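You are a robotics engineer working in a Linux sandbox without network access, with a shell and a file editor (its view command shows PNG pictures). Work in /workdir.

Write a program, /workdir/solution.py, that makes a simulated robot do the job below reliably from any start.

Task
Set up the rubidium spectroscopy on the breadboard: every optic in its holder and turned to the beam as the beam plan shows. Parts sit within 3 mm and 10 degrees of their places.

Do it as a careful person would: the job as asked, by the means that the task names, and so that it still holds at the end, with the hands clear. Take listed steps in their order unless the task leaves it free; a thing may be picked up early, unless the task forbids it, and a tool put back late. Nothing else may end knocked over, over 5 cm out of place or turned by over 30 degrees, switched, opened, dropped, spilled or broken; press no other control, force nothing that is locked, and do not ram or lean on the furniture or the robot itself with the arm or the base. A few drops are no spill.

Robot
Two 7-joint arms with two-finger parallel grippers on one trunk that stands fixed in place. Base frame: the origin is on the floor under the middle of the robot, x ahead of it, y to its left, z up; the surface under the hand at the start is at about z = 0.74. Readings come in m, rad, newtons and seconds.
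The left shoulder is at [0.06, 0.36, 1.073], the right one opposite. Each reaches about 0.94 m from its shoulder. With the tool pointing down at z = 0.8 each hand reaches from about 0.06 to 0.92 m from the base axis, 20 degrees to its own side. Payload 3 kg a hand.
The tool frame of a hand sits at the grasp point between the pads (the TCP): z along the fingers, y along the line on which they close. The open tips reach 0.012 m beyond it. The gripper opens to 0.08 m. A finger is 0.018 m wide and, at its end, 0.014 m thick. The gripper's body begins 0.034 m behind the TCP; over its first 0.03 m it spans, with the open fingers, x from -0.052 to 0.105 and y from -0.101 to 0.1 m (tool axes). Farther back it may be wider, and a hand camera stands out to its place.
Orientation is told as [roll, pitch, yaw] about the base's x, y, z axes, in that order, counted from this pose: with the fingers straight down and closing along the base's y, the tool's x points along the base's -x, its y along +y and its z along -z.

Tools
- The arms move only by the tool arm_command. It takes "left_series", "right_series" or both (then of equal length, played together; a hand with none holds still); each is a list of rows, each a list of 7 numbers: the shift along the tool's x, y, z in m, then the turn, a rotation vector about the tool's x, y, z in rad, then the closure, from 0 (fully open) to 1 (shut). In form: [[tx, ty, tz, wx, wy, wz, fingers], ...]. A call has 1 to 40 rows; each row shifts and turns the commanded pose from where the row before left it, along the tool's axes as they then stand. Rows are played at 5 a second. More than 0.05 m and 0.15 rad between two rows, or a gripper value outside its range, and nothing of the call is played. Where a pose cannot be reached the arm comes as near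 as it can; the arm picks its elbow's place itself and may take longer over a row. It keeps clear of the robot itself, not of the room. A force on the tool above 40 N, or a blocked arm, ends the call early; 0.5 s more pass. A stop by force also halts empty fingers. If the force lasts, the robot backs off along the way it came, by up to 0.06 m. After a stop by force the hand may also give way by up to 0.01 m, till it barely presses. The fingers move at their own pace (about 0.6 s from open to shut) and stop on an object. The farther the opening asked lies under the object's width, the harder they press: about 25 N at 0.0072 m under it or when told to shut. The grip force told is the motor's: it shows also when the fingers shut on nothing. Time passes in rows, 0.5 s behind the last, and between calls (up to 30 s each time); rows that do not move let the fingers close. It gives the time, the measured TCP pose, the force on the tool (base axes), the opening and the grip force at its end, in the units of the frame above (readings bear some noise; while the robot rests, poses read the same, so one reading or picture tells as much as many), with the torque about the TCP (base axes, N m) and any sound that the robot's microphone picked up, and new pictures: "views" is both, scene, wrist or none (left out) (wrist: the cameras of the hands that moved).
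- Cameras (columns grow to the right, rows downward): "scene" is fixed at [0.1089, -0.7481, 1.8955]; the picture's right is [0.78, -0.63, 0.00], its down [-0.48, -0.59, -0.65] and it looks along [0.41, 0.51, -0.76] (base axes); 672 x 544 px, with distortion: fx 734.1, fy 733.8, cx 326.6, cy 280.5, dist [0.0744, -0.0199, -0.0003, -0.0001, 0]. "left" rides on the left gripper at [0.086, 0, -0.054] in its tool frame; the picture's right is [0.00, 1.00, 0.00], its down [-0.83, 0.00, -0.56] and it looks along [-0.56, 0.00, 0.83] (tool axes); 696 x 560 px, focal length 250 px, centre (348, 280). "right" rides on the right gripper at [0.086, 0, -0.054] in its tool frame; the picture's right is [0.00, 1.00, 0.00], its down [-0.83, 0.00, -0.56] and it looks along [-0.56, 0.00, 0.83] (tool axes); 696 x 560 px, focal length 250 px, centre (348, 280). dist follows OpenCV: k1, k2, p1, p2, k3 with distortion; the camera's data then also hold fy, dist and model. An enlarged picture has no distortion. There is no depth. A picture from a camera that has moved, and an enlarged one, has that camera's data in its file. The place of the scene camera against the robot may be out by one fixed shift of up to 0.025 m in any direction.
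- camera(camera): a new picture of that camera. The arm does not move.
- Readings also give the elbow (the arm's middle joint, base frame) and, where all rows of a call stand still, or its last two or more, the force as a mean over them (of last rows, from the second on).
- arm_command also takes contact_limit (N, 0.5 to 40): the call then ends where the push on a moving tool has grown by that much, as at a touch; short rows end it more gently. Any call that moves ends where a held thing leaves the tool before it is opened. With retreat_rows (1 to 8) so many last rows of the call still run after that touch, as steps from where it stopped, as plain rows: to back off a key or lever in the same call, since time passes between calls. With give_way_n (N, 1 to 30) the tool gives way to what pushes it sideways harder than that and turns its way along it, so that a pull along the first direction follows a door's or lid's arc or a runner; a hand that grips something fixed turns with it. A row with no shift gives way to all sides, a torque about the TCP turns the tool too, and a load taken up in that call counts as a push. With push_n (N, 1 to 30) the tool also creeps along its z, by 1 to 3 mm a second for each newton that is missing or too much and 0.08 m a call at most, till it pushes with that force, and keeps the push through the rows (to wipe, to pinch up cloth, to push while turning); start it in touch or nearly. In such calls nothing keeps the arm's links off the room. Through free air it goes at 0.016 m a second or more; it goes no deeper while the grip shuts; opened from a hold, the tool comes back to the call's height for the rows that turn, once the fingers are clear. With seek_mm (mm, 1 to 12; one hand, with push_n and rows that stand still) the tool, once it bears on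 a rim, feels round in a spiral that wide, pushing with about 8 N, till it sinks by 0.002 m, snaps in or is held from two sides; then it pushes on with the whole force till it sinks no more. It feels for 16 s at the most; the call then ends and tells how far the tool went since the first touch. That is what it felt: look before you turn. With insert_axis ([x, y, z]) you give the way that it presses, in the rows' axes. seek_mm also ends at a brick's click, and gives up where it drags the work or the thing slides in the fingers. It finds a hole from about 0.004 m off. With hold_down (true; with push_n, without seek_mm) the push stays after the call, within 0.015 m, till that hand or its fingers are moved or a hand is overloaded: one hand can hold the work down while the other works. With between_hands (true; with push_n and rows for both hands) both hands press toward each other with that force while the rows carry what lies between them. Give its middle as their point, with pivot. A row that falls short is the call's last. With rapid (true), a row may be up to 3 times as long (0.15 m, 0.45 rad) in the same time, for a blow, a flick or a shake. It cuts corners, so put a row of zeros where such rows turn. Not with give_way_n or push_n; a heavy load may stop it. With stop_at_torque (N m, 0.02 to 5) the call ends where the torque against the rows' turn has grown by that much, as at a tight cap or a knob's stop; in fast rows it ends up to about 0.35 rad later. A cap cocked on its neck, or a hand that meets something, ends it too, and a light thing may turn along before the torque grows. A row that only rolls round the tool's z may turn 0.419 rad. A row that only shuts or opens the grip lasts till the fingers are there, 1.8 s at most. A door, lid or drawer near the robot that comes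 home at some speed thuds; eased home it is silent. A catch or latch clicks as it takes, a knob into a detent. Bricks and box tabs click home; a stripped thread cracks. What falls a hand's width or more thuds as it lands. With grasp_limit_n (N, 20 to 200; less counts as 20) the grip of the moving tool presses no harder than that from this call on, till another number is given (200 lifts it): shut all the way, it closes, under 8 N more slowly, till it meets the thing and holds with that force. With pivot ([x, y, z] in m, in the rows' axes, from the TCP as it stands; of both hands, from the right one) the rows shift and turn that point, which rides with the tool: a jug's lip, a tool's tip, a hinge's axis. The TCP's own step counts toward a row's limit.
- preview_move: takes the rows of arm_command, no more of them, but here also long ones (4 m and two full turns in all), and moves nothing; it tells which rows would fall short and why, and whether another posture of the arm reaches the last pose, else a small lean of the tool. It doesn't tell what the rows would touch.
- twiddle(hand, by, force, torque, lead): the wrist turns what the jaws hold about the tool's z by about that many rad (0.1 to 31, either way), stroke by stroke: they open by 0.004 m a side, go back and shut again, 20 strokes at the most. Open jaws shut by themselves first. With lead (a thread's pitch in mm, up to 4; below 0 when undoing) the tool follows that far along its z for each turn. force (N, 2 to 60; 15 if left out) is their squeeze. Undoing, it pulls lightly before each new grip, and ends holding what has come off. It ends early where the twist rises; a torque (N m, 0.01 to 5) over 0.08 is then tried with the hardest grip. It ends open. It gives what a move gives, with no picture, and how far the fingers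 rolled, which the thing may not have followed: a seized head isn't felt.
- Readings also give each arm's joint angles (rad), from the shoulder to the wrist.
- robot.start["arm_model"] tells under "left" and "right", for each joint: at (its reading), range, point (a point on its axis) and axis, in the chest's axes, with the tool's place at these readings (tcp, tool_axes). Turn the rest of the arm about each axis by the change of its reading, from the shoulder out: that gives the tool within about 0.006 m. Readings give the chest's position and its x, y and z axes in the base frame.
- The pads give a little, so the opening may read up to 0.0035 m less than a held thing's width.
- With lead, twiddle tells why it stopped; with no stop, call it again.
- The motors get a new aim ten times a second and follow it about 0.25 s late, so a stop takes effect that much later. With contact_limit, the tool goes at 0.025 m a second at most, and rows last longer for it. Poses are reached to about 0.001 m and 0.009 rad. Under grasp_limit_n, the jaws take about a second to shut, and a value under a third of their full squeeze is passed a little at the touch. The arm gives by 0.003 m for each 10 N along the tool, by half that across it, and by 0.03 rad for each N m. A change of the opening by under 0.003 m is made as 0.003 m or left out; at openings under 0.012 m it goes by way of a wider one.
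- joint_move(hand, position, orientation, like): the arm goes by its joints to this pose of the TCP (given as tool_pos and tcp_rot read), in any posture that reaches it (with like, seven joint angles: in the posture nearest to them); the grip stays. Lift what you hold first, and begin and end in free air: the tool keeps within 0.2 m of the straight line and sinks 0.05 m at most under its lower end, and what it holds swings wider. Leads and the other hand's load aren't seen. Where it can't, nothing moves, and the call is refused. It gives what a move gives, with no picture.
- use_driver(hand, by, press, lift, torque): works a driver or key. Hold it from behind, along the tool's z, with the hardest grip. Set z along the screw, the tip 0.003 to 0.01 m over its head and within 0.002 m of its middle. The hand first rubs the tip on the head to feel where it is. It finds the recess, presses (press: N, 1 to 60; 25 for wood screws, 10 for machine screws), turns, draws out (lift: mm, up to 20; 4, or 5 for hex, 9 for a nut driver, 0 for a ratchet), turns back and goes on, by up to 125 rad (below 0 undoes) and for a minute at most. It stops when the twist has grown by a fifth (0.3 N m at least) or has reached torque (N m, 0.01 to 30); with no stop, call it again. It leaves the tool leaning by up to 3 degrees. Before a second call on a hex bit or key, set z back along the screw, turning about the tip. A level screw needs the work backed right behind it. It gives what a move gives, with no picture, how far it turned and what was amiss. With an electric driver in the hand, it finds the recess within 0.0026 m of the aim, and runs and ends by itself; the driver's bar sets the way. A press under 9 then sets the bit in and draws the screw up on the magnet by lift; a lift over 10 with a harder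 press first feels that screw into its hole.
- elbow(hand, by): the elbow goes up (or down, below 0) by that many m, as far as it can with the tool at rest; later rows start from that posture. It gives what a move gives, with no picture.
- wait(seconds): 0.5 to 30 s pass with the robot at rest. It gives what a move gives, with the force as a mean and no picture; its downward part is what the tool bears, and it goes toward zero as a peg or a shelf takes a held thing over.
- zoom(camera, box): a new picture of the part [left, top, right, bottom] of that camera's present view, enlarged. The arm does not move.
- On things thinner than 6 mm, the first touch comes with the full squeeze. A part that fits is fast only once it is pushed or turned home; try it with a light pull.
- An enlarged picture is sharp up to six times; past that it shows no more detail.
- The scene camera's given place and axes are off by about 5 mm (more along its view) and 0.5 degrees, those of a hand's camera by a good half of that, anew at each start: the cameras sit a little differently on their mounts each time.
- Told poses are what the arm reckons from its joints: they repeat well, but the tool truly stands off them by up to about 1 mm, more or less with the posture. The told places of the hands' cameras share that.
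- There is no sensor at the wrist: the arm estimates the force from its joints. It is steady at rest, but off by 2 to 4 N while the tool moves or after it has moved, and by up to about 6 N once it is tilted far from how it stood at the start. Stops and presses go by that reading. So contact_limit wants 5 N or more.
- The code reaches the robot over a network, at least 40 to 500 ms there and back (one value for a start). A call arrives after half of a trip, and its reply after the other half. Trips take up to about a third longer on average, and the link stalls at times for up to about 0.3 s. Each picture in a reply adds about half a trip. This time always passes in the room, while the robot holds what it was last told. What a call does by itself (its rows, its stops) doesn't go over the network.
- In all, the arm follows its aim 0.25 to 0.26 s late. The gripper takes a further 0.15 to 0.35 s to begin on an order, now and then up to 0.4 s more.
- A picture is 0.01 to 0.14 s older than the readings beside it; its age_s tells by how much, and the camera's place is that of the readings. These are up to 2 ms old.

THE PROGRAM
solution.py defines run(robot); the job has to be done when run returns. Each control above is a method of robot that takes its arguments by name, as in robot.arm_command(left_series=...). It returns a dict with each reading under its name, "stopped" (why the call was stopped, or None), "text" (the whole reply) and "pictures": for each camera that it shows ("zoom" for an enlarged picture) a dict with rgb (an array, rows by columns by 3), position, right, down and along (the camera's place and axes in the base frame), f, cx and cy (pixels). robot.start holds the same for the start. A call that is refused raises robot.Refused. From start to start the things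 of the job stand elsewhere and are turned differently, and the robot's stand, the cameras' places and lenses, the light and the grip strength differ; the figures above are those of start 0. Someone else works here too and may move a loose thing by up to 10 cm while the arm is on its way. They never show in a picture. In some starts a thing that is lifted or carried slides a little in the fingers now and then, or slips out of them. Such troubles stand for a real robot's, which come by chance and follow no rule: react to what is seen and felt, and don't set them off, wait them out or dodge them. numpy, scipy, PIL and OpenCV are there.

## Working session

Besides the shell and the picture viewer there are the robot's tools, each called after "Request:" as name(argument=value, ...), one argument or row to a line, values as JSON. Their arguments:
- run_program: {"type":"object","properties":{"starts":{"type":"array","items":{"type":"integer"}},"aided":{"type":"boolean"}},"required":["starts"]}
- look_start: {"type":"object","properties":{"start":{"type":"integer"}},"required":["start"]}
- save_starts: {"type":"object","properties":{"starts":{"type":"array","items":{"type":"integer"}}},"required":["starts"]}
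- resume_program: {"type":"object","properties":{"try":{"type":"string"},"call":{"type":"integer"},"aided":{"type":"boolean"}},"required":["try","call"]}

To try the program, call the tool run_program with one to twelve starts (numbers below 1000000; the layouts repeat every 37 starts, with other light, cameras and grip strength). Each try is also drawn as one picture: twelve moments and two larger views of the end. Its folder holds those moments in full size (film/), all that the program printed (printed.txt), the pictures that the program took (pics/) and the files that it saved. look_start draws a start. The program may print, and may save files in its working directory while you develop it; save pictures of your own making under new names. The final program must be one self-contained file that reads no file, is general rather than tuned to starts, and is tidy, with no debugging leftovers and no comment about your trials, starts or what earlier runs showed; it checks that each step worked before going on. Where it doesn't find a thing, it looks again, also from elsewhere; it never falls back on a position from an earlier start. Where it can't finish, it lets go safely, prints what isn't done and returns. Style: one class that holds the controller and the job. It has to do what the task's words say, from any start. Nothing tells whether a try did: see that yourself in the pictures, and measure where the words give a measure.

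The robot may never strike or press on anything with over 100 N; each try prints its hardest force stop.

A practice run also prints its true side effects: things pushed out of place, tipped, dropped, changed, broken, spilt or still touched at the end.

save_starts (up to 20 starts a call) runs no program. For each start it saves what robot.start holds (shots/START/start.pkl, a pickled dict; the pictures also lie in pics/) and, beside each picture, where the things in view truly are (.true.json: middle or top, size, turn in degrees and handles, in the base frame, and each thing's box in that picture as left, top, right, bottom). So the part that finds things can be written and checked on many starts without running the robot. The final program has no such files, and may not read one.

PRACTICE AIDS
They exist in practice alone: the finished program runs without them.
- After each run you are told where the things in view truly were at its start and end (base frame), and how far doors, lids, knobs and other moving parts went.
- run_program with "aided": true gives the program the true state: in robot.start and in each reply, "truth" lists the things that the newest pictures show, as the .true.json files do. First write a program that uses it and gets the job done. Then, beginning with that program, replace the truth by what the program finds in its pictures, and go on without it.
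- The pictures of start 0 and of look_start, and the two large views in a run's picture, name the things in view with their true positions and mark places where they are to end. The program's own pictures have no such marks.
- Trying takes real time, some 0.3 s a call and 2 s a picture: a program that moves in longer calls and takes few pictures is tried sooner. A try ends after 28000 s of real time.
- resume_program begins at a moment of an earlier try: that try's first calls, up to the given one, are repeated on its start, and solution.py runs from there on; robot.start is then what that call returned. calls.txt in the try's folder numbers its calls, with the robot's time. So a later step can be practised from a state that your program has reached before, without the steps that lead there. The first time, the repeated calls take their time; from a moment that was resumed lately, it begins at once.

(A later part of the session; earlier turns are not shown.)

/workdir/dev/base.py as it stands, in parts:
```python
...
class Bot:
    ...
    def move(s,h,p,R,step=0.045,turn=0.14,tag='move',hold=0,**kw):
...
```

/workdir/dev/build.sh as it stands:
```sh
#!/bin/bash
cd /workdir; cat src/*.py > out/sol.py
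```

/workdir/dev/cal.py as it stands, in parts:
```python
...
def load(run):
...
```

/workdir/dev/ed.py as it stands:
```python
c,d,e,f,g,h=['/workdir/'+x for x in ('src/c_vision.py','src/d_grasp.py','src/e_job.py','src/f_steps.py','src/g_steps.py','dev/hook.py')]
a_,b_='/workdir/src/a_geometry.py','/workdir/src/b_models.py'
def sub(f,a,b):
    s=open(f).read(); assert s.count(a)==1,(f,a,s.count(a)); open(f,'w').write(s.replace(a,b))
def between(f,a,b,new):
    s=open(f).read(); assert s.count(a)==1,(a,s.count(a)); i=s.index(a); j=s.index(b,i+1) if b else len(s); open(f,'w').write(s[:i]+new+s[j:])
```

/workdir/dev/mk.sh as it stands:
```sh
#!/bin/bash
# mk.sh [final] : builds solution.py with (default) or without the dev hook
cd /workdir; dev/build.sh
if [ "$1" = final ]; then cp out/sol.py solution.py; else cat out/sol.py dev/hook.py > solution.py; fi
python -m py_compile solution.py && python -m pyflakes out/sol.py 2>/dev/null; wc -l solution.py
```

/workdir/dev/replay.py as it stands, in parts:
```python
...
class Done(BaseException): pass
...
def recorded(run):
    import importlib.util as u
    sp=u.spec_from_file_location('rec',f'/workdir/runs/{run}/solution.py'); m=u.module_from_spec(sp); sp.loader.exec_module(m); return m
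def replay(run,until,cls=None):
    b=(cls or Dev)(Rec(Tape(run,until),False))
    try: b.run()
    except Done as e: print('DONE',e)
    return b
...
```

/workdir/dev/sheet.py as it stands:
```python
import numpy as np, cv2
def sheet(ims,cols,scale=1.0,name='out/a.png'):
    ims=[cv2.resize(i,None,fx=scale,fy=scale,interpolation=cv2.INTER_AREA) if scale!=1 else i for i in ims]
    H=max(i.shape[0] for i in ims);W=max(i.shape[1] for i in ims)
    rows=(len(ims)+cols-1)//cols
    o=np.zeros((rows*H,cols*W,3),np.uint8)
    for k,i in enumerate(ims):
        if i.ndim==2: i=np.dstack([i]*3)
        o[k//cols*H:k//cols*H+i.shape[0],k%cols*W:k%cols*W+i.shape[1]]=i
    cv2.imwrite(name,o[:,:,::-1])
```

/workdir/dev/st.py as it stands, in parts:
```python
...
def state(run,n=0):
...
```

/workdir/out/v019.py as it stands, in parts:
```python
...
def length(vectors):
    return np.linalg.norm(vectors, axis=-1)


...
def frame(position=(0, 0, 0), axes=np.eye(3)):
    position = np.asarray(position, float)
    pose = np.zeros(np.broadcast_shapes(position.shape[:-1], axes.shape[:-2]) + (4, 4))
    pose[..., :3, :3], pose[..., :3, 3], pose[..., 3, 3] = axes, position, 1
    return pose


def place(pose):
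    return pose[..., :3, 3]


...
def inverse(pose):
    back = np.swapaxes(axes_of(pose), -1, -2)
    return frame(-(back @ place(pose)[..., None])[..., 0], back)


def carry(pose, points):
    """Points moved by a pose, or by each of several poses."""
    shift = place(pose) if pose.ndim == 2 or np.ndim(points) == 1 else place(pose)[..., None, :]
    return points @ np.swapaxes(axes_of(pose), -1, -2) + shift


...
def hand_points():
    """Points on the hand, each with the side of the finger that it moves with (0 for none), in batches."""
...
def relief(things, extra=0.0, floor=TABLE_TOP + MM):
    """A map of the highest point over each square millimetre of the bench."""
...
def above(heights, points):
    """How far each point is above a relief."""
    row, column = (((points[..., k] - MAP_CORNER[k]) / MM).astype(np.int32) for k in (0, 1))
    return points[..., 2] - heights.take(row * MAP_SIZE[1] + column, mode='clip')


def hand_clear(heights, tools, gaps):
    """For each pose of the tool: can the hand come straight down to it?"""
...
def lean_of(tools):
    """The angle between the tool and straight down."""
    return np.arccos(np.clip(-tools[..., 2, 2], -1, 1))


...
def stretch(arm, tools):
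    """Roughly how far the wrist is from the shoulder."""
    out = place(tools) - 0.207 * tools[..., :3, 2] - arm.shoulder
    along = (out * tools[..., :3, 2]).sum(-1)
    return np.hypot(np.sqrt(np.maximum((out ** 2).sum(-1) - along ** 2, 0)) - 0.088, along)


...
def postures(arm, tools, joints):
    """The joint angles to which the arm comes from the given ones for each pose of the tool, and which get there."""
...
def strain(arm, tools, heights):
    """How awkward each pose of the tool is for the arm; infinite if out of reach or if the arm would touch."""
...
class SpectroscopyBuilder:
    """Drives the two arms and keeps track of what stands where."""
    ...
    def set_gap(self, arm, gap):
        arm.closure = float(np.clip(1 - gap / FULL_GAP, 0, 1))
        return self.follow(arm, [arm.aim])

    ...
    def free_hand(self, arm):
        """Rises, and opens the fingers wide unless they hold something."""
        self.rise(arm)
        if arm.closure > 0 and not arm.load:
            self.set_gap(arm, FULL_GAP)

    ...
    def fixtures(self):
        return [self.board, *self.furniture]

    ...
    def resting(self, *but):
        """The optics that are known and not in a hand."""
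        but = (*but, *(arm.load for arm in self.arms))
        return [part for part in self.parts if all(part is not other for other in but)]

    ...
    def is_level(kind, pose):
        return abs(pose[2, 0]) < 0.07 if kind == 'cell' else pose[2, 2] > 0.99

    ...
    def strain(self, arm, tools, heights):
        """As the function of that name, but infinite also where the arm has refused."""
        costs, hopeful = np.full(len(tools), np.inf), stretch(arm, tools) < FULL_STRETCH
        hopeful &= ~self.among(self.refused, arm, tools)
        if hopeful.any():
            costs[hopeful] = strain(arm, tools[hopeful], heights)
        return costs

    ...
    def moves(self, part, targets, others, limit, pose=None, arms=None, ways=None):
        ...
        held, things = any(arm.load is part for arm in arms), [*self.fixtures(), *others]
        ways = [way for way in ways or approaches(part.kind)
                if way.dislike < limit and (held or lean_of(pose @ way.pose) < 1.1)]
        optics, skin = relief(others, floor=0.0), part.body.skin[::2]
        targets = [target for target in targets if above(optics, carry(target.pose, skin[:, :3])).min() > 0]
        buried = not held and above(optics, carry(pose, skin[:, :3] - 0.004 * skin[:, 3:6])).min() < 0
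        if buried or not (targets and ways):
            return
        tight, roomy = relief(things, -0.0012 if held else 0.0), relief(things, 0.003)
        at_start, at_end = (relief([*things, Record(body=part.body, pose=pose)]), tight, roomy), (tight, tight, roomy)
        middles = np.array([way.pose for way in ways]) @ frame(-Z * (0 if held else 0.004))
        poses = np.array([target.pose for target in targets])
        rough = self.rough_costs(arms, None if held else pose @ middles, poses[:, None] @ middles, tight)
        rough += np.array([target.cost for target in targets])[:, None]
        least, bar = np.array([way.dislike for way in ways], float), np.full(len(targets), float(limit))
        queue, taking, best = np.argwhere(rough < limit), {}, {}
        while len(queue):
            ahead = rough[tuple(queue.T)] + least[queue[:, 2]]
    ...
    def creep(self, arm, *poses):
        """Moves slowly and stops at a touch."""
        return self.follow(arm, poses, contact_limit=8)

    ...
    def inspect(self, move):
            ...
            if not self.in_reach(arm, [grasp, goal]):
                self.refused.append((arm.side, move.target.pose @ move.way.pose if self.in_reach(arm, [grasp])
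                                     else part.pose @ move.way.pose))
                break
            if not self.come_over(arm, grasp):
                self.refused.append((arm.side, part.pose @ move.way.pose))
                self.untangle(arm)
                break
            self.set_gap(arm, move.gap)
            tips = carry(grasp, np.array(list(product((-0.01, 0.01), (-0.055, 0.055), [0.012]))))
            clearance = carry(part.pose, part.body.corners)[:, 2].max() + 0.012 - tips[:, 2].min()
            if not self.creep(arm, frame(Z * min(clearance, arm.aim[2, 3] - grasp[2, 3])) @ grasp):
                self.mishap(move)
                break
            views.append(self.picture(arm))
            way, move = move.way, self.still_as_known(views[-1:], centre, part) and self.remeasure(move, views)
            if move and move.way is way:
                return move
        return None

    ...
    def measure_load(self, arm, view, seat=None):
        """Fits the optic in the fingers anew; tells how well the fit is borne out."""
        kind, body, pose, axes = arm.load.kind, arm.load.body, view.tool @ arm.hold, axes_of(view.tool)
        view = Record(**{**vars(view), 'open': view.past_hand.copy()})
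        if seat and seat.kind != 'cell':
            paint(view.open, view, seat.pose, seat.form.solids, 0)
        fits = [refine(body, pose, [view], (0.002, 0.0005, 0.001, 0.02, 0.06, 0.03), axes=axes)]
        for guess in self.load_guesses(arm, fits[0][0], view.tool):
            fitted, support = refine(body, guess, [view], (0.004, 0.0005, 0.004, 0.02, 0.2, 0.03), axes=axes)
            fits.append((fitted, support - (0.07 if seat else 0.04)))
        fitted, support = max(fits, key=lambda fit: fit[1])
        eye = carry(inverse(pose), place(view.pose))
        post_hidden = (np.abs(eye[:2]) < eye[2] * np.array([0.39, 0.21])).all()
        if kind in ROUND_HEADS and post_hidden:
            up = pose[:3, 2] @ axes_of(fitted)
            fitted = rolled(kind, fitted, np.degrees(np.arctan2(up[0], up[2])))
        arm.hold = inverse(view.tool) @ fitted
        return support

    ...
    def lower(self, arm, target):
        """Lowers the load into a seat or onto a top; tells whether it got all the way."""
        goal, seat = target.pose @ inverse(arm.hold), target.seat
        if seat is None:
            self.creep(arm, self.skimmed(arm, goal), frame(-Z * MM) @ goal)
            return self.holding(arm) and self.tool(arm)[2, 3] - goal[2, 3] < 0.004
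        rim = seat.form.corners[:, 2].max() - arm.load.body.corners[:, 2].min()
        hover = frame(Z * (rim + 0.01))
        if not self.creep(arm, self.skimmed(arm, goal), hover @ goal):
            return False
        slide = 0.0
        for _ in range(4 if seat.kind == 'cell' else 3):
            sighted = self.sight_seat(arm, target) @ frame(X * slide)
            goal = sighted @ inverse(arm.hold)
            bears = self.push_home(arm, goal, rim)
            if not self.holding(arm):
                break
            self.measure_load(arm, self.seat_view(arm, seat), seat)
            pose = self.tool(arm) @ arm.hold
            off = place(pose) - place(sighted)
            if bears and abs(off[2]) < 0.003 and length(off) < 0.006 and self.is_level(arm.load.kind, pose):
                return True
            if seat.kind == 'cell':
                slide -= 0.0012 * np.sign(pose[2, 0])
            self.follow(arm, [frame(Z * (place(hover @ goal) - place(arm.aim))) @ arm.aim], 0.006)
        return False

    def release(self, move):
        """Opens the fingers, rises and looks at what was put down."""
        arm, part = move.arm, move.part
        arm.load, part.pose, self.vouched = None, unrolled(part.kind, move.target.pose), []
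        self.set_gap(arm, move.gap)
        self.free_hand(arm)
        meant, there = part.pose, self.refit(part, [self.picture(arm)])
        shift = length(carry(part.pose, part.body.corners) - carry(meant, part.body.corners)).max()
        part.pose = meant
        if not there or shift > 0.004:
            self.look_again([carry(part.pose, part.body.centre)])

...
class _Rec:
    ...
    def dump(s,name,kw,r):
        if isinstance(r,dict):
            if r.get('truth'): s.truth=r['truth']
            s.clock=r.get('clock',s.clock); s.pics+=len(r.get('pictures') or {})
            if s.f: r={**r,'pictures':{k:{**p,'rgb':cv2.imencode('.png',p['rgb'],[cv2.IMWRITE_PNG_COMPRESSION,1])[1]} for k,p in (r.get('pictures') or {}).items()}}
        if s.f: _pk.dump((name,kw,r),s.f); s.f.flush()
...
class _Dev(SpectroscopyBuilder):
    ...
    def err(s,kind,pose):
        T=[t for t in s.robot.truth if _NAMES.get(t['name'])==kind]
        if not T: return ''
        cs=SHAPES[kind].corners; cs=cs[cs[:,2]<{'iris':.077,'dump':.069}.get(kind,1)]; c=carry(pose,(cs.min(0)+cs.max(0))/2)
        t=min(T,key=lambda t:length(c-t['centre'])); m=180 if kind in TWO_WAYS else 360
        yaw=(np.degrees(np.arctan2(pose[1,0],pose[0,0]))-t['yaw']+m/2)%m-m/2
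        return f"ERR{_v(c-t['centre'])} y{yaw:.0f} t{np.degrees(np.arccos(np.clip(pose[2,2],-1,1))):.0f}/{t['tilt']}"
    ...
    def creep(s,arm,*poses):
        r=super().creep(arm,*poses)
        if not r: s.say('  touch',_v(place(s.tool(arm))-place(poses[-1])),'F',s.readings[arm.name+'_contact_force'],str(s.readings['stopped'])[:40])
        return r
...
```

```bash
cd /workdir && for s in 12 6; do echo == $s; grep -v "  meas\|  seat\|  load s0.[4-9]\|  home\|  grip True\|  put\|  check\|  route" runs/019_start$s/log.txt | cut -c1-170; done
```

```text
== 12
[30 44s 181r] STOCK board (534.6 60.5 753.0) missing [] ['coll44', 'phot40', 'yell55', 'lens39', 'filt48', 'blue46', 'cell53', 'mirr58', 'mirr50', 'mirr46', 'mirr38', 'du
[30 44s 199r] MOVE mirror>HOME left c1.9 w38 g53 lean30/60 from(500.9 219.1 762.0) t18
[55 118s 266r] MOVE mirror>socket right c1.3 w38 g53 lean31/45 from(528.0 -339.4 746.0) t2
[75 159s 319r] STOPPED arm_command stopped in row 2 (right hand): it sank and bears again, or is held from two sides; the commanded pose is now the measured one
[75 159s 319r]   SEEK (1.0 -1.9 -22.3) ): it sank and bears again, or is held fro
[81 166s 332r] MOVE collimator>HOME left c0.0 w30 g45 lean0/0 from(396.4 86.3 740.3) t2
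[104 210s 389r] MOVE iris>HOME left c0.0 w38 g52 lean0/0 from(432.2 198.1 753.2) t0
[126 241s 429r] MOVE dump>HOME right c0.0 w23 g38 lean0/0 from(631.5 -354.6 740.0) t1
[149 287s 480r] MOVE cube>HOME left c1.7 w34 g42 lean0/0 from(671.7 490.3 740.8) t2
[172 330s 534r] MOVE cell>HOME right c0.0 w25 g40 lean1/0 from(654.5 -126.5 764.9) t0
[201 377s 590r] MOVE mirror>HOME left c0.2 w38 g53 lean15/15 from(403.9 509.9 740.0) t0
[224 419s 642r] MOVE blue waveplate>HOME left c0.0 w38 g52 lean0/0 from(528.6 395.4 751.2) t0
[246 452s 686r] MOVE yellow waveplate>HOME left c0.0 w38 g52 lean0/0 from(475.6 -127.8 753.3) t1
[268 485s 728r] MOVE filter>HOME left c1.9 w10 g25 lean15/15 from(676.4 93.7 740.0) t0
[291 528s 791r] STOPPED arm_command stopped in row 2 (left hand): it sank and bears again, or is held from two sides; the commanded pose is now the measured one
[291 528s 791r]   SEEK (1.8 -1.4 -24.2) : it sank and bears again, or is held from
[297 535s 803r] MOVE mirror>HOME left c0.1 w38 g53 lean0/0 from(584.9 -75.8 753.2) t1
[319 572s 863r] MOVE mirror>HOME left c0.1 w38 g53 lean0/0 from(487.6 319.6 751.0) t1
[341 606s 927r] MOVE lens>HOME left c0.0 w38 g52 lean0/0 from(362.5 -210.7 740.5) t0
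[363 640s 975r] MOVE photodiode>HOME left c0.1 w32 g47 lean15/15 from(481.0 480.0 740.6) t1
== 6
[30 50s 188r] STOCK board (585.6 110.0 753.0) missing [] ['coll44', 'phot48', 'yell42', 'lens38', 'filt40', 'blue46', 'cell51', 'mirr45', 'mirr45', 'mirr44', 'mirr38', 'd
[30 50s 210r] MOVE lens>socket right c1.8 w38 g52 lean31/60 from(448.9 56.1 746.9) t22
[45 113s 254r]   LET GO lens gap37.0 (447.4 -254.0 902.4)
[48 124s 262r]   touch (-0.5 0.0 61.7) F [1.1, -3.5, 1.1] stopped in row 3 (right hand): the force
[50 127s 266r]   LOOK AGAIN ['(437.8 -303.0 753.0)'] False
[58 140s 281r]    now lens (431.5 -291.0 740.5) up1.00 s0.42 new ERR(0.4 0.9 0.3) y-1 t0/0
[58 140s 294r] MOVE mirror>socket left c0.1 w38 g53 lean0/0 from(695.6 432.7 750.8) t13
[81 197s 375r] MOVE photodiode>socket left c2.2 w32 g47 lean30/60 from(616.3 344.3 755.8) t9
[94 228s 398r] STOPPED arm_command stopped in row 5 (left hand): the held thing left the tool; the commanded pose is now the measured one
[94 228s 398r]   NO ROOM left (223.5 -129.3 -123.1) [-0.002, 0.845, -0.016, 1.449, 0.08, 1.339, 0.141]
[95 229s 398r]   LET GO photodiode gap0.0 (674.1 355.2 805.0)
[97 232s 400r]   LOOK AGAIN ['(674.1 355.2 753.0)'] False
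[105 241s 416r]    now photodiode (586.5 345.9 754.4) up0.02 s0.46 new ERR(0.6 -0.4 -0.5) y1 t89/90
[105 241s 426r] MOVE cell>floor left c3.1 w69 g77 lean15/15 from(552.5 22.1 766.0) t9
[123 291s 470r]   LOOK AGAIN ['(466.6 560.3 752.4)'] False
[131 300s 485r]    now cell (464.7 562.1 752.0) up1.00 s0.51 shifted ERR(1.7 0.1 -1.0) y-0 t0/10
[131 300s 491r] MOVE photodiode>socket left c2.7 w32 g47 lean29/60 from(586.5 345.9 754.4) t5
[155 352s 549r] MOVE collimator>HOME left c1.1 w30 g45 lean0/0 from(605.4 106.1 752.9) t2
[177 393s 595r] MOVE iris>HOME left c0.0 w38 g52 lean0/0 from(450.8 241.2 740.1) t0
[199 432s 644r] MOVE mirror>HOME left c0.5 w38 g53 lean15/15 from(745.5 -83.7 739.9) t0
[210 452s 668r] STOPPED arm_command stopped in row 7 (left hand): the held thing left the tool; the commanded pose is now the measured one
[210 452s 668r]   NO ROOM left (66.0 -240.6 -86.3) [0.677, 0.916, -0.398, 1.377, 0.675, 0.857, -1.407]
[211 454s 669r]   LET GO mirror gap0.0 (750.4 57.5 838.1)
[213 457s 670r]   LOOK AGAIN ['(750.0 57.2 753.0)'] False
[221 467s 696r]    now mirror (733.2 44.1 788.5) up-0.44 s0.55 new ERR(1.7 -0.9 1.2) y-0 t116/115
[221 467s 721r] MOVE mirror>floor right c9.1 w13 g28 lean22/22 from(733.2 44.1 788.5) t25
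[242 539s 801r] MOVE mirror>floor left c5.2 w13 g39 lean50/22 from(493.2 251.6 801.5) t22
[263 600s 869r]   DOUBT mirror 1 0.11 ERR(7.5 -7.2 -0.4) y-8 t88/90
[263 600s 869r]   GONE mirror 1 sc0.08 sup0.36 ERR(7.7 -6.3 0.6) y7 t90/90
[263 600s 869r]   LOOK AGAIN ['(768.9 632.4 758.9)'] False
[271 611s 888r]   DOUBT mirror 4 0.18 ERR(7.6 -5.3 -0.9) y-15 t87/90
[271 611s 888r]   GONE mirror 4 sc0.12 sup0.33 ERR(7.7 -6.3 0.6) y7 t90/90
[271 611s 894r]    now mirror (711.1 641.2 758.2) up0.01 s0.45 new ERR(0.6 -1.0 -0.4) y-25 t89/90
[271 611s 915r] MOVE mirror>floor left c5.7 w38 g53 lean16/50 from(711.1 641.2 758.2) t21
[290 669s 979r]   LOOK AGAIN ['(495.5 259.8 777.3)'] False
[298 680s 1017r] MOVE mirror>floor right c4.1 w38 g53 lean40/37 from(536.3 237.8 801.2) t23
[314 739s 1071r]   touch (1.1 1.3 -0.0) F [0.9, 1.6, -1.9] stopped in row 2 (right hand): the force
[318 744s 1077r]   LOOK AGAIN ['(742.2 -413.1 758.9)'] False
[326 754s 1093r] MOVE mirror>socket right c3.4 w18 g34 lean30/60 from(794.1 -419.0 758.9) t2
[350 801s 1166r]   GONE mirror 1 sc-0.02 sup0.29 ERR(-2.1 9.4 -10.0) y15 t0/13
[350 801s 1166r]   LOOK AGAIN ['(438.0 -170.7 801.9)'] False
[358 813s 1183r]   GONE mirror 4 sc0.00 sup0.26 ERR(-2.1 9.4 -10.0) y15 t0/13
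[358 813s 1203r]    now mirror (435.9 -170.2 761.3) up0.98 s0.35 new ERR(-1.5 0.7 -0.3) y0 t13/13
[358 813s 1205r] MOVE mirror>socket right c0.3 w38 g53 lean13/0 from(435.9 -170.2 761.3) t2
[382 872s 1266r] MOVE mirror>HOME left c0.1 w38 g53 lean0/0 from(608.6 554.3 739.9) t2
[405 915s 1324r] MOVE dump>HOME left c0.0 w23 g38 lean0/0 from(642.6 5.5 753.2) t1
[422 948s 1363r] STOPPED arm_command stopped in row 2 (left hand): it sank and bears again, or is held from two sides; the commanded pose is now the measured one
[422 948s 1363r]   SEEK (-0.7 0.0 -21.6) : it sank and bears again, or is held from
[428 957s 1375r] MOVE cube>HOME left c1.7 w34 g42 lean0/0 from(753.5 186.2 740.6) t0
[450 995s 1422r] MOVE cell>HOME left c0.7 w25 g40 lean30/30 from(464.7 562.1 752.0) t0
[472 1038s 1487r] MOVE mirror>HOME left c0.1 w38 g53 lean0/0 from(511.8 -167.4 751.0) t0
[494 1081s 1556r] MOVE blue waveplate>HOME left c0.0 w38 g52 lean0/0 from(510.5 503.2 751.0) t0
[516 1122s 1614r] MOVE yellow waveplate>HOME right c0.0 w38 g52 lean0/0 from(547.2 -312.2 740.3) t0
[539 1166s 1675r] MOVE filter>HOME left c0.1 w36 g51 lean0/0 from(561.6 477.4 751.0) t2
[562 1211s 1744r] MOVE mirror>HOME right c0.1 w38 g53 lean0/0 from(516.5 -239.5 751.0) t1
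[585 1254s 1808r] MOVE mirror>HOME left c0.1 w38 g53 lean0/0 from(412.5 -234.7 750.9) t1
[608 1300s 1878r] MOVE lens>HOME left c0.1 w38 g52 lean0/0 from(431.3 -291.1 740.3) t0
[630 1343s 1937r] MOVE photodiode>HOME left c0.0 w32 g47 lean0/0 from(464.5 477.1 750.9) t1
```

```bash
cd /workdir && sed -n '/^\[100 /,/^\[253/p' runs/019_start8/log.txt | grep -v "STOPPED\|STOCK" | cut -c1-150; echo; sed -n '/^\[163 /,/^\[219/p' runs/019_start13/log.txt | grep -v "STOPPED\|STOCK" | cut -c1-150
```

```text
[100 250s 394r]   put ERR(0.8 0.2 -0.2) y1 t0/0
[100 250s 396r] MOVE filter>socket right c0.8 w36 g51 lean30/30 from(830.1 -17.2 740.3) t3
[103 261s 404r]   meas 1 shift (-0.3 -0.4 -0.1) ERR(-0.3 1.4 0.2) y3 t0/0 c0.8
[108 269s 411r]   meas 2 shift (0.2 -0.6 0.2) ERR(-0.2 0.8 0.4) y2 t0/0 c0.7
[110 275s 414r]   grip True gap35.8 F42.6
[110 275s 416r]   route rows41 fall 34 73 52 haz14
[113 287s 429r]   load s0.54 d (3.9 0.2 -2.3) (-0.4 -1.9 -0.1) gap35.8 ERR(1.5 2.8 4.8) y2 t2/1
[115 289s 434r]   load s0.68 d (-0.3 -0.0 0.1) (-0.2 0.2 0.1) gap35.8 ERR(1.6 3.1 4.3) y2 t0/1
[115 289s 434r]   seat (0.3 -3.5 0.0)
[118 300s 444r]   SEEK (-0.4 3.6 -20.2) ): it sank and bears again, or is held fro
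[119 302s 446r]   home (-0.2 3.7 4.3) F [0.9, 1.6, 1.3]
[120 302s 449r]   load s0.73 d (-0.0 -0.1 0.1) (-0.2 0.2 0.0) gap35.7 ERR(1.2 3.4 4.8) y2 t0/1
[122 305s 454r]   load s0.68 d (0.0 -0.1 -0.0) (-0.3 -0.3 -0.0) gap35.7 ERR(1.1 3.4 4.5) y2 t0/1
[122 305s 454r]   seat (0.4 -3.4 0.0)
[125 316s 464r]   SEEK (-0.7 3.4 -20.0) ): it sank and bears again, or is held fro
[126 318s 466r]   home (-0.3 3.4 4.4) F [0.5, 1.0, 0.1]
[127 318s 469r]   load s0.70 d (0.1 -0.1 0.0) (-0.1 0.4 0.1) gap35.7 ERR(1.0 3.2 4.6) y1 t1/2
[129 321s 475r]   load s0.69 d (0.0 -0.1 -0.1) (-0.1 -0.5 -0.1) gap35.7 ERR(1.5 2.5 4.7) y1 t0/2
[129 321s 475r]   seat (0.4 -1.5 0.0)
[132 328s 482r]   home (-0.4 0.7 4.6) F [-1.9, 3.2, 2.6]
[133 328s 485r]   load s0.70 d (0.1 -0.0 -0.0) (-0.0 0.5 0.0) gap35.7 ERR(1.3 3.3 5.0) y1 t1/2
[134 332s 488r]   LOWER FAILED
[134 332s 488r]   LOOK AGAIN ['(631.3 -449.8 751.0)'] False
[145 350s 518r]   load s0.54 d (-0.0 -0.0 -0.1) (0.2 -0.3 0.2) gap35.6 ERR(1.2 3.0 4.4) y0 t0/1
[147 353s 523r]   load s0.56 d (-0.0 -0.0 -0.1) (-0.0 -0.1 -0.1) gap35.6 ERR(0.7 3.3 4.7) y0 t0/2
[149 358s 532r]   load s0.71 d (0.3 -0.0 -0.0) (-0.1 0.1 -0.2) gap35.6 ERR(1.0 2.8 5.5) y0 t0/2
[149 358s 532r]   seat (1.0 -0.7 -0.0)
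[152 366s 539r]   home (-0.5 -0.2 4.7) F [-1.9, 1.5, 1.5]
[153 366s 541r]   load s0.73 d (0.1 -0.0 -0.0) (0.0 0.1 -0.1) gap35.6 ERR(0.7 2.9 5.2) y1 t0/2
[155 369s 547r]   load s0.71 d (-0.1 0.0 -0.1) (0.0 -0.2 0.0) gap35.6 ERR(1.4 3.6 5.6) y1 t0/2
[155 369s 547r]   seat (1.1 -0.7 0.0)
[158 376s 554r]   home (-0.5 -0.1 4.9) F [-0.9, 0.0, 2.6]
[159 376s 556r]   load s0.74 d (0.1 0.0 0.0) (-0.0 0.4 0.0) gap35.6 ERR(1.0 3.1 5.3) y1 t0/2
[161 380s 562r]   load s0.71 d (-0.0 0.0 -0.0) (0.1 -0.4 -0.1) gap35.6 ERR(1.1 3.5 5.3) y1 t0/2
[161 380s 562r]   seat (0.9 -0.6 0.0)
[164 387s 569r]   home (-0.2 -0.2 5.0) F [-1.2, 0.9, 0.8]
[165 387s 572r]   load s0.73 d (0.2 -0.1 -0.0) (-0.0 0.2 -0.0) gap35.6 ERR(0.9 3.1 5.7) y1 t1/2
[166 390s 575r]   LOWER FAILED
[166 390s 575r]   LOOK AGAIN ['(604.5 -383.0 750.9)'] True
[207 476s 720r]   load s0.56 d (-0.2 -0.0 -0.1) (0.1 -0.4 -0.1) gap35.6 ERR(1.1 2.6 5.7) y0 t0/2
[209 481s 726r]   load s0.52 d (0.1 0.0 -0.1) (0.2 -0.1 0.1) gap35.6 ERR(-0.7 2.7 5.6) y-0 t0/2
[211 486s 734r]   load s0.70 d (0.1 -0.0 -0.0) (-0.0 0.2 -0.2) gap35.6 ERR(-1.3 2.6 5.2) y1 t0/2
[211 486s 734r]   seat (3.2 -1.8 0.0)
[214 497s 747r]   SEEK (-2.9 2.8 -20.1) ): it sank and bears again, or is held fro
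[215 498s 749r]   home (-2.4 2.1 5.3) F [-0.8, -0.2, 1.1]
[216 498s 752r]   load s0.67 d (0.1 -0.0 -0.0) (0.1 0.7 -0.1) gap35.6 ERR(-0.8 3.2 5.9) y1 t2/3
[218 502s 758r]   load s0.67 d (0.1 -0.0 -0.0) (-0.1 -0.7 -0.2) gap35.6 ERR(-0.6 2.3 5.5) y1 t1/3
[218 502s 758r]   seat (2.7 -2.2 0.0)
[219 505s 761r]   touch (0.2 -0.3 1.5) F [-0.4, -0.3, 1.0] stopped in row 2 (right hand): the force
[220 510s 768r]   SEEK (-2.5 3.3 -19.9) ): it sank and bears again, or is held fro
[221 512s 770r]   home (-2.2 2.9 5.6) F [-1.0, -0.3, 1.6]
[222 512s 773r]   load s0.68 d (0.0 0.0 -0.0) (0.0 0.6 -0.0) gap35.6 ERR(-1.1 3.3 5.9) y0 t1/3
[224 515s 778r]   load s0.68 d (0.1 -0.0 -0.0) (-0.0 -0.5 -0.1) gap35.6 ERR(-1.2 3.4 5.9) y0 t1/3
[224 515s 778r]   seat (2.6 -2.3 0.0)
[227 526s 791r]   SEEK (-3.1 3.1 -20.3) ): it sank and bears again, or is held fro
[228 527s 793r]   home (-2.5 3.0 5.5) F [-1.0, 1.0, 2.2]
[229 527s 796r]   load s0.66 d (0.0 0.0 -0.0) (0.1 0.5 -0.1) gap35.6 ERR(-1.4 3.4 6.0) y0 t1/3
[230 530s 799r]   LOWER FAILED
[230 530s 799r]   LOOK AGAIN ['(674.8 -355.1 751.0)'] False
[241 548s 834r]   load s0.54 d (-0.1 0.0 -0.0) (-0.0 -0.8 -0.1) gap35.6 ERR(-1.1 3.2 5.7) y0 t1/2
[241 548s 835r]   LET GO filter gap35.6 (677.2 -357.3 918.8)
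[243 558s 845r]   touch (0.5 0.2 60.4) F [-0.3, 1.1, 1.7] stopped in row 3 (right hand): the force
[245 561s 850r]   LOOK AGAIN ['(659.6 -492.6 753.0)'] False
[253 572s 867r]    now cell (567.9 -568.6 752.4) up1.00 s0.36 shifted ERR(0.9 1.4 -0.6) y0 t0/6

[163 280s 458r]   put ERR(0.2 0.0 0.4) y0 t0/0
[163 280s 458r] MOVE cell>HOME right c1.2 w25 g40 lean15/15 from(805.4 -67.5 752.1) t0
[166 287s 465r]   meas 1 shift (-0.2 0.2 -0.0) ERR(0.1 -0.4 -1.0) y-0 t0/18 c1.2
[171 296s 473r]   meas 2 shift (0.1 -0.2 1.5) ERR(0.2 -0.6 0.5) y-0 t0/18 c1.2
[173 299s 476r]   grip True gap23.1 F44.3
[173 299s 477r]   route rows13 fall 39 104 104 haz30
[176 305s 487r]   load s0.67 d (7.6 0.2 13.2) (-0.0 17.0 -0.1) gap23.1 ERR(0.6 -2.9 -3.2) y0 t17/16
[178 308s 492r]   load s0.75 d (0.2 -0.0 -0.4) (0.0 -0.1 0.1) gap23.1 ERR(0.7 -1.8 -4.1) y0 t0/20
[178 308s 492r]   seat (0.5 1.6 0.0)
[181 313s 497r]   home (0.5 -0.0 3.5) F [0.3, -1.5, 0.7]
[182 313s 500r]   load s0.68 d (0.0 0.0 0.0) (-0.0 0.2 0.0) gap23.1 ERR(0.4 -2.1 -3.6) y0 t0/20
[184 315s 504r]   load s0.75 d (0.2 0.1 -0.2) (-0.0 -0.2 -0.1) gap23.1 ERR(1.0 -1.2 -3.8) y0 t0/20
[184 315s 504r]   seat (0.6 1.7 0.0)
[187 320s 509r]   home (0.4 -0.6 3.4) F [-0.7, -1.3, 1.1]
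[188 320s 512r]   load s0.68 d (-0.1 -0.0 0.2) (0.0 0.2 0.0) gap23.1 ERR(0.4 -1.9 -3.3) y0 t0/20
[190 323s 517r]   load s0.75 d (0.1 0.0 -0.2) (0.0 -0.2 -0.1) gap23.1 ERR(0.8 -2.4 -3.5) y0 t0/20
[190 323s 517r]   seat (0.6 1.3 0.0)
[193 328s 523r]   home (0.5 -0.4 3.3) F [0.5, -1.0, 1.1]
[194 328s 525r]   load s0.70 d (-0.2 0.0 0.2) (-0.0 0.3 -0.0) gap23.1 ERR(0.6 -1.7 -3.4) y-0 t0/20
[196 330s 529r]   load s0.76 d (0.1 0.0 -0.2) (0.0 -0.3 -0.0) gap23.1 ERR(0.7 -1.8 -3.7) y-0 t0/20
[196 330s 529r]   seat (0.6 1.5 0.0)
[199 335s 534r]   home (0.5 -0.7 3.3) F [0.3, -1.2, 0.5]
[200 335s 536r]   load s0.72 d (-0.2 0.0 0.2) (-0.0 0.2 -0.0) gap23.1 ERR(0.6 -2.1 -3.3) y0 t0/20
[201 338s 539r]   LOWER FAILED
[201 338s 539r]   LOOK AGAIN ['(635.3 102.0 816.0)'] False
[212 352s 564r]   load s0.73 d (-0.2 -0.0 0.2) (0.0 0.0 0.1) gap23.1 ERR(0.5 -2.3 -1.1) y0 t0/16
[214 357s 570r]   load s0.73 d (-0.3 -0.0 0.0) (0.0 -0.1 0.1) gap23.1 ERR(1.8 0.6 -0.7) y0 t0/16
[215 363s 577r]   touch (-0.3 -0.1 1.6) F [-1.0, 0.0, 1.9] stopped in row 3 (right hand): the force
[219 368s 583r]   put ERR(1.9 -1.1 -0.6) y0 t0/15
```

```bash
cd /workdir && sed -n '/^\[30 /,/^\[58/p' runs/019_start6/log.txt | grep -v "STOPPED\|STOCK" | cut -c1-150; echo; sed -n '/^\[221 /,/^\[382/p' runs/019_start6/log.txt | grep -v "STOPPED\|STOCK" | cut -c1-150
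```

```text
[30 50s 210r] MOVE lens>socket right c1.8 w38 g52 lean31/60 from(448.9 56.1 746.9) t22
[34 87s 230r]   meas 2 shift (-1.0 -0.0 -0.2) ERR(-0.1 0.5 0.2) y-0 t91/91 c1.9
[39 97s 238r]   meas 3 shift (0.1 -0.4 0.2) ERR(-0.0 0.2 0.2) y-1 t91/91 c2.3
[42 103s 242r]   grip True gap37.0 F37.0
[42 103s 243r]   route rows25 fall 33 107 107 haz74
[45 113s 253r]   load s0.59 d (-0.6 0.3 0.1) (0.1 1.3 -0.2) gap37.0 ERR(-0.4 1.4 0.6) y-1 t1/1
[45 113s 254r]   LET GO lens gap37.0 (447.4 -254.0 902.4)
[48 124s 262r]   touch (-0.5 0.0 61.7) F [1.1, -3.5, 1.1] stopped in row 3 (right hand): the force
[50 127s 266r]   LOOK AGAIN ['(437.8 -303.0 753.0)'] False
[58 140s 281r]    now lens (431.5 -291.0 740.5) up1.00 s0.42 new ERR(0.4 0.9 0.3) y-1 t0/0

[221 467s 696r]    now mirror (733.2 44.1 788.5) up-0.44 s0.55 new ERR(1.7 -0.9 1.2) y-0 t116/115
[221 467s 721r] MOVE mirror>floor right c9.1 w13 g28 lean22/22 from(733.2 44.1 788.5) t25
[227 508s 745r]   meas 2 shift (-0.6 1.8 1.8) ERR(0.5 0.4 2.1) y-2 t118/115 c9.2
[232 518s 754r]   meas 3 shift (0.1 0.1 -0.4) ERR(0.5 0.5 1.7) y-2 t118/115 c9.2
[234 523s 758r]   grip True gap11.8 F36.7
[234 523s 759r]   route rows15 fall 44 112 55 haz23
[237 530s 770r]   load s0.56 d (-0.6 0.0 -0.1) (0.0 -2.3 0.1) gap11.8 ERR(-0.0 0.5 0.8) y-0 t115/115
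[242 539s 780r]   put ERR(1.0 -0.8 0.8) y-1 t117/115
[242 539s 801r] MOVE mirror>floor left c5.2 w13 g39 lean50/22 from(493.2 251.6 801.5) t22
[248 567s 826r]   meas 2 shift (-1.2 1.0 -1.4) ERR(0.8 0.1 -0.1) y-1 t116/115 c5.8
[253 576s 836r]   meas 3 shift (0.0 0.0 -0.0) ERR(0.9 0.1 -0.1) y-1 t116/115 c5.8
[255 582s 839r]   grip True gap11.4 F37.3
[255 582s 840r]   route rows25 fall 63 67 35 haz22
[258 590s 856r]   load s0.48 d (-5.5 -0.0 -5.2) (-0.0 -11.4 0.2) gap11.4 ERR(8.3 -2.6 0.9) y-55 t80/89
[263 600s 869r]   DOUBT mirror 1 0.11 ERR(7.5 -7.2 -0.4) y-8 t88/90
[263 600s 869r]   GONE mirror 1 sc0.08 sup0.36 ERR(7.7 -6.3 0.6) y7 t90/90
[263 600s 869r]   LOOK AGAIN ['(768.9 632.4 758.9)'] False
[271 611s 888r]   DOUBT mirror 4 0.18 ERR(7.6 -5.3 -0.9) y-15 t87/90
[271 611s 888r]   GONE mirror 4 sc0.12 sup0.33 ERR(7.7 -6.3 0.6) y7 t90/90
[271 611s 894r]    now mirror (711.1 641.2 758.2) up0.01 s0.45 new ERR(0.6 -1.0 -0.4) y-25 t89/90
[271 611s 894r]   put ERR(7.7 -6.3 0.6) y7 t90/90
[271 611s 915r] MOVE mirror>floor left c5.7 w38 g53 lean16/50 from(711.1 641.2 758.2) t21
[275 636s 936r]   meas 2 shift (-0.2 -0.7 -0.3) ERR(0.4 -1.2 -0.4) y-62 t89/90 c5.7
[280 644s 945r]   meas 3 shift (-0.1 0.1 0.9) ERR(0.3 -1.2 -0.0) y-23 t90/90 c5.7
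[282 649s 948r]   grip True gap37.4 F37.0
[282 649s 951r]   route rows31 fall 21 72 72 haz30
[285 659s 967r]   load s0.52 d (-0.6 0.1 -0.0) (-0.1 -0.2 -0.2) gap37.4 ERR(-0.0 0.1 0.3) y0 t117/117
[290 669s 979r]   LOOK AGAIN ['(495.5 259.8 777.3)'] False
[298 680s 994r]   put ERR(1.6 -0.1 0.8) y-0 t116/115
[298 680s 1017r] MOVE mirror>floor right c4.1 w38 g53 lean40/37 from(536.3 237.8 801.2) t23
[303 710s 1042r]   meas 2 shift (-2.4 -0.2 1.8) ERR(-0.2 0.3 2.3) y-1 t117/115 c4.1
[308 719s 1050r]   meas 3 shift (0.3 0.4 -0.7) ERR(-0.3 0.6 2.1) y-1 t116/115 c4.1
[310 726s 1055r]   grip True gap37.3 F37.2
[310 726s 1057r]   route rows34 fall 34 113 21 haz20
[313 736s 1069r]   load s0.51 d (0.9 0.4 2.4) (0.1 3.0 0.3) gap37.3 ERR(0.4 2.1 -1.2) y3 t90/90
[314 739s 1071r]   touch (1.1 1.3 -0.0) F [0.9, 1.6, -1.9] stopped in row 2 (right hand): the force
[318 744s 1077r]   LOOK AGAIN ['(742.2 -413.1 758.9)'] False
[326 754s 1092r]   put ERR(0.5 1.1 -0.1) y16 t90/90
[326 754s 1093r] MOVE mirror>socket right c3.4 w18 g34 lean30/60 from(794.1 -419.0 758.9) t2
[330 760s 1101r]   meas 2 shift (0.2 0.2 -0.1) ERR(0.7 1.2 -0.1) y-133 t90/90 c3.4
[335 768s 1111r]   meas 3 shift (0.0 -0.2 -0.2) ERR(0.7 1.1 -0.0) y-81 t89/90 c3.4
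[337 773s 1115r]   grip True gap17.8 F36.8
[337 773s 1117r]   route rows25 fall 21 104 104 haz72
[340 781s 1135r]   load s0.71 d (-0.3 0.5 0.1) (0.2 -0.5 0.3) gap17.8 ERR(-0.9 0.8 -1.1) y0 t1/0
[342 786s 1145r]   load s0.78 d (-0.0 0.1 -0.0) (0.0 0.1 -0.1) gap17.8 ERR(-0.4 0.5 -1.4) y0 t0/0
[342 786s 1145r]   seat (0.0 0.0 0.0)
[345 794s 1155r]   home (0.1 0.0 -1.0) F [-2.6, 2.1, -1.6]
[346 794s 1158r]   load s0.77 d (0.0 0.0 -0.0) (0.0 -0.0 -0.0) gap17.8 ERR(-0.4 0.6 -0.7) y-0 t0/0
[350 801s 1166r]   GONE mirror 1 sc-0.02 sup0.29 ERR(-2.1 9.4 -10.0) y15 t0/13
[350 801s 1166r]   LOOK AGAIN ['(438.0 -170.7 801.9)'] False
[358 813s 1183r]   GONE mirror 4 sc0.00 sup0.26 ERR(-2.1 9.4 -10.0) y15 t0/13
[358 813s 1203r]    now mirror (435.9 -170.2 761.3) up0.98 s0.35 new ERR(-1.5 0.7 -0.3) y0 t13/13
[358 813s 1203r]   put ERR(-2.1 9.4 -10.0) y15 t0/13
[358 813s 1205r] MOVE mirror>socket right c0.3 w38 g53 lean13/0 from(435.9 -170.2 761.3) t2
[362 836s 1221r]   meas 2 shift (0.5 1.9 0.4) ERR(-0.9 1.5 -0.1) y-0 t14/13 c0.3
[367 842s 1226r]   meas 3 shift (0.2 -0.2 0.0) ERR(-0.8 1.4 -0.0) y-0 t14/13 c0.3
[369 848s 1232r]   grip True gap37.8 F36.4
[369 848s 1233r]   route rows21 fall 52 52 52 haz30
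[372 856s 1244r]   load s0.56 d (0.1 -0.1 0.3) (0.3 -0.6 -0.1) gap37.8 ERR(-0.4 0.5 0.4) y0 t1/1
[374 858s 1248r]   load s0.69 d (-0.9 0.1 0.5) (0.3 0.4 0.0) gap37.8 ERR(-0.0 -0.9 -0.2) y-0 t1/1
[374 858s 1248r]   seat (-0.5 -0.2 0.0)
[377 866s 1256r]   home (0.7 -1.0 0.1) F [1.3, -1.7, -1.5]
[378 866s 1259r]   load s0.73 d (-0.8 0.1 0.4) (0.1 -0.4 -0.2) gap37.8 ERR(1.0 -0.9 -0.5) y0 t0/0
[382 872s 1265r]   put ERR(0.4 0.6 -0.0) y1 t0/0
```

```bash
cd /workdir/dev && cat replay.py && cat > /tmp/c.py <<'E'
from st import *
M=recorded('019_start6')
class K(M._Dev):
    def with_load(s,move,failed):
        r=super().with_load(move,failed)
        pickle.dump((s.arms.index(move.arm),move.arm.hold,move.target.pose,move.hold,move.gap,move.way.width,move.part.kind),open('/tmp/c.pkl','wb'))
        raise Done('x')
replay('019_start6',999,K)
E
PYTHONPATH=. timeout 500 python /tmp/c.py | tail -5
```

```text
"""replay(run, until): runs the current program against a recorded try; stops at call `until` (or at the first mismatch)."""
import sys,pickle,os,time; sys.path[:0]=['/workdir/out','/workdir/dev']
os.system('cd /workdir; dev/build.sh; cat out/sol.py dev/hook.py > out/solh.py')
import solh
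from solh import *
from solh import _Dev as Dev,_Rec as Rec,_v as vv_
from sheet import sheet
def calls(run):
    with open(f'/workdir/runs/{run}/calls.pkl','rb') as f:
        while True:
            try: yield pickle.load(f)
            except EOFError: return
def decode(r):
    if isinstance(r,dict): r={**r,'pictures':{k:{**p,'rgb':cv2.imdecode(p['rgb'],1)} for k,p in r['pictures'].items()}}
    return r
class Done(BaseException): pass
class Tape:
    class Refused(Exception): pass
    def __init__(s,run,until): s.it=calls(run); s.start=decode(next(s.it)[2]); s.n=0; s.until=until
    def __getattr__(s,name):
        def call(**kw):
            if s.n>=s.until: raise Done('until')
            s.n+=1; nm,k,r=next(s.it)
            if nm!=name: raise Done(f'mismatch at {s.n}: {name} vs {nm}')
            if isinstance(r,str): raise s.Refused(r)
            return decode(r)
        return call
def recorded(run):
    import importlib.util as u
    sp=u.spec_from_file_location('rec',f'/workdir/runs/{run}/solution.py'); m=u.module_from_spec(sp); sp.loader.exec_module(m); return m
def replay(run,until,cls=None):
    b=(cls or Dev)(Rec(Tape(run,until),False))
    try: b.run()
    except Done as e: print('DONE',e)
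    return b
def dr(v,b,P,im,k=1,col=(0,255,0),off=(0,0)):
    pts,ac,rim=outline(b,carry(inverse(P),place(v.pose)),1500); px,d=project(v,carry(P,pts))
    for p in px[d>0.02]: cv2.circle(im,tuple(np.round(((p-off+.5)*k-.5)*16).astype(int)),10,col,-1,cv2.LINE_AA,4)
def rgb_of(v): return np.clip(np.exp(v.log)-14,0,255).astype(np.uint8).copy()Traceback (most recent call last):
  File "/tmp/c.py", line 1, in <module>
    from st import *
  File "/workdir/dev/st.py", line 2, in <module>
    from replay import *
  File "/workdir/dev/replay.py", line 4, in <module>
    import solh
  File "/workdir/out/solh.py", line 11, in <module>
    import cv2
ModuleNotFoundError: No module named 'cv2'
```

```bash
cd /workdir/dev && echo $PYTHONPATH; cp /tmp/c.py t32.py; timeout 560 python t32.py | tail -5
```

```text
[39 97s 76r]   meas 3 shift (0.1 -0.4 0.2) ERR(-0.0 0.2 0.2) y-1 t91/91 c2.3
[42 103s 76r]   grip True gap37.0 F37.0
[42 103s 77r]   route rows25 fall 33 107 107 haz74
[45 113s 77r]   load s0.59 d (-0.6 0.3 0.1) (0.1 1.3 -0.2) gap37.0 ERR(-0.4 1.4 0.6) y-1 t1/1
DONE x
```

```bash
cd /workdir/dev && cat > t33.py <<'E'
from st import *
b=state('019_start6',30); k,hold,T,mh,gap,width,kind=pickle.load(open('/tmp/c.pkl','rb'))
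arm=b.arms[k]; part=[p for p in b.parts if p.kind==kind][0]; arm.load=part; arm.hold=hold
print(vv_(place(T)),vv_(place(mh)),vv_(place(inverse(hold))),gap)
things=[*b.fixtures(),*b.resting()]
for name,H in (('plan',mh),('held',inverse(hold))):
    tool=(T@H)[None]
    for ex in (0.003,0,-0.0012):
        R=relief(things,ex); hand=np.concatenate(hand_points(),1).T; P=hand[:,:3]+hand[:,4:]*Y*gap/2; a=above(R,carry(tool[0],P))
        print(name,ex,a.min().round(4),vv_(P[a.argmin()]),strain(arm,tool,R),strain(arm,tool@frame(-Z*.004),R),57.3*lean_of(tool),stretch(arm,tool))
    J,ok=postures(arm,tool,arm.at); print(J.round(2),ok,arm.limits.T.round(2))
E
python t33.py
```

```text
(440.6 -243.3 751.0) (0.0 12.2 55.9) (-0.3 12.8 54.6) 0.0455
plan 0.003 0.0012 (114.0 -21.0 -71.0) [0.] [0.] [60.00134292] [0.43174938]
plan 0 0.0027 (114.0 -21.0 -71.0) [0.] [0.] [60.00134292] [0.43174938]
plan -0.0012 0.0033 (114.0 -21.0 -71.0) [0.] [0.] [60.00134292] [0.43174938]
[[-0.17  0.5   0.12  2.28  0.78  1.25 -2.8 ]] [ True] [[-2.86 -1.73 -2.86  0.1  -2.86 -0.58 -3.65]
 [ 2.86  1.73  2.86  3.04  2.86  3.12  2.08]]
held 0.003 -0.0029 (114.0 -21.0 -71.0) [0.] [0.] [61.30751875] [0.43616048]
held 0 -0.0014 (114.0 -21.0 -71.0) [0.] [0.] [61.30751875] [0.43616048]
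held -0.0012 -0.0008 (114.0 -21.0 -71.0) [0.] [0.] [61.30751875] [0.43616048]
[[-0.18  0.52  0.12  2.26  0.77  1.27 -2.8 ]] [ True] [[-2.86 -1.73 -2.86  0.1  -2.86 -0.58 -3.65]
 [ 2.86  1.73  2.86  3.04  2.86  3.12  2.08]]
```

```bash
cd /workdir/dev && cat > /tmp/p.py <<'E'
from ed import *
sub(f,'''        tight, roomy = relief(things, -0.0012 if held else 0.0), relief(things, 0.003)
''','''        tight, roomy = relief(things, -0.0012) - 0.002 if held else relief(things), relief(things, 0.003)
''')
sub(g,'''            fits.append((fitted, support - (0.07 if seat else 0.04)))
''','''            slid = carry(fitted @ inverse(pose), place(view.tool)) - place(view.tool)
            unlikely = length(np.maximum(slid, (-np.inf, -np.inf, 0)))
            fits.append((fitted, support - (0.06 if seat else 0.03) - 20 * unlikely))
''')
sub(g,'''            if bears and abs(off[2]) < 0.003 and length(off) < 0.006 and self.is_level(arm.load.kind, pose):
''','''            play = 0.003 if seat.kind == 'cell' else 0.007
            if bears and abs(off[2]) < play and length(off) < play + 0.003 and self.is_level(arm.load.kind, pose):
''')
sub(g,'''        """Opens the fingers, rises and looks at what was put down."""''','''        """Opens the fingers, backs them out from under any overhang, rises and looks at what was put down."""''')
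sub(g,'''        self.set_gap(arm, move.gap)
        self.free_hand(arm)
''','''        self.set_gap(arm, move.gap)
        backed = arm.aim @ frame(np.outer(np.arange(0, 0.06, 0.005), -Z))
        steps = hand_clear(relief([*self.fixtures(), *self.parts], -0.0012), backed, move.gap).argmax()
        if steps:
            self.creep(arm, backed[steps])
        self.free_hand(arm)
''')
E
PYTHONPATH=.:$PYTHONPATH python /tmp/p.py && ./build.sh && cat > t34.py <<'E'
# re-measure loads of an aided run with the present code: t34.py RUN
from st import *
import sys
run=sys.argv[1]; M=recorded(run); out=[]
class K(M._Dev):
    def say(s,*a): pass
    def measure_load(s,arm,view,seat=None):
        if s.__dict__.get('fresh'):
            s.fresh=False; old=arm.hold; SpectroscopyBuilder.measure_load(s,arm,view,seat); new=arm.hold; arm.hold=old
            r=super().measure_load(arm,view,seat)
            if length(place(new)-place(arm.hold))>0.0007 or length(place(new)-place(old))>0.003: print(s.robot.n,arm.load.kind,'prior',s.err(arm.load.kind,view.tool@old),'was',s.err(arm.load.kind,view.tool@arm.hold),'now',s.err(arm.load.kind,view.tool@new),flush=True)
            return r
        return super().measure_load(arm,view,seat)
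    def grip(s,m): s.fresh=True; return super().grip(m)
    load_guesses=SpectroscopyBuilder.load_guesses
replay(run,int(sys.argv[2]),K)
E
export OMP_NUM_THREADS=1 OPENBLAS_NUM_THREADS=1; (timeout 560 python t34.py 019_start8 260 | grep -v "^\[" > /tmp/a.txt &  sleep 5; timeout 555 python t34.py 019_start13 260 | grep -v "^\[" > /tmp/b.txt; wait); cat /tmp/a.txt /tmp/b.txt
```

```text
113 filter prior ERR(1.0 1.4 0.9) y2 t0/1 was ERR(1.5 2.8 4.8) y2 t2/1 now ERR(1.2 1.2 1.0) y2 t1/1
DONE until
87 iris prior ERR(-0.9 -0.8 0.7) y0 t0/1 was ERR(-0.1 -2.5 -0.6) y0 t2/1 now ERR(-0.3 -1.6 0.3) y0 t1/1
131 dump prior ERR(-0.7 -2.3 0.2) y0 t0/5 was ERR(-0.6 -0.6 -0.2) y0 t4/5 now ERR(-0.6 -0.6 -0.2) y0 t4/5
176 cell prior ERR(0.7 -0.2 3.6) y0 t0/16 was ERR(0.6 -2.9 -3.2) y0 t17/16 now ERR(0.6 -2.9 -3.2) y0 t17/16
DONE until
```

```bash
cd /workdir && dev/mk.sh && cp solution.py out/v020.py
```

```text
2106 solution.py
```

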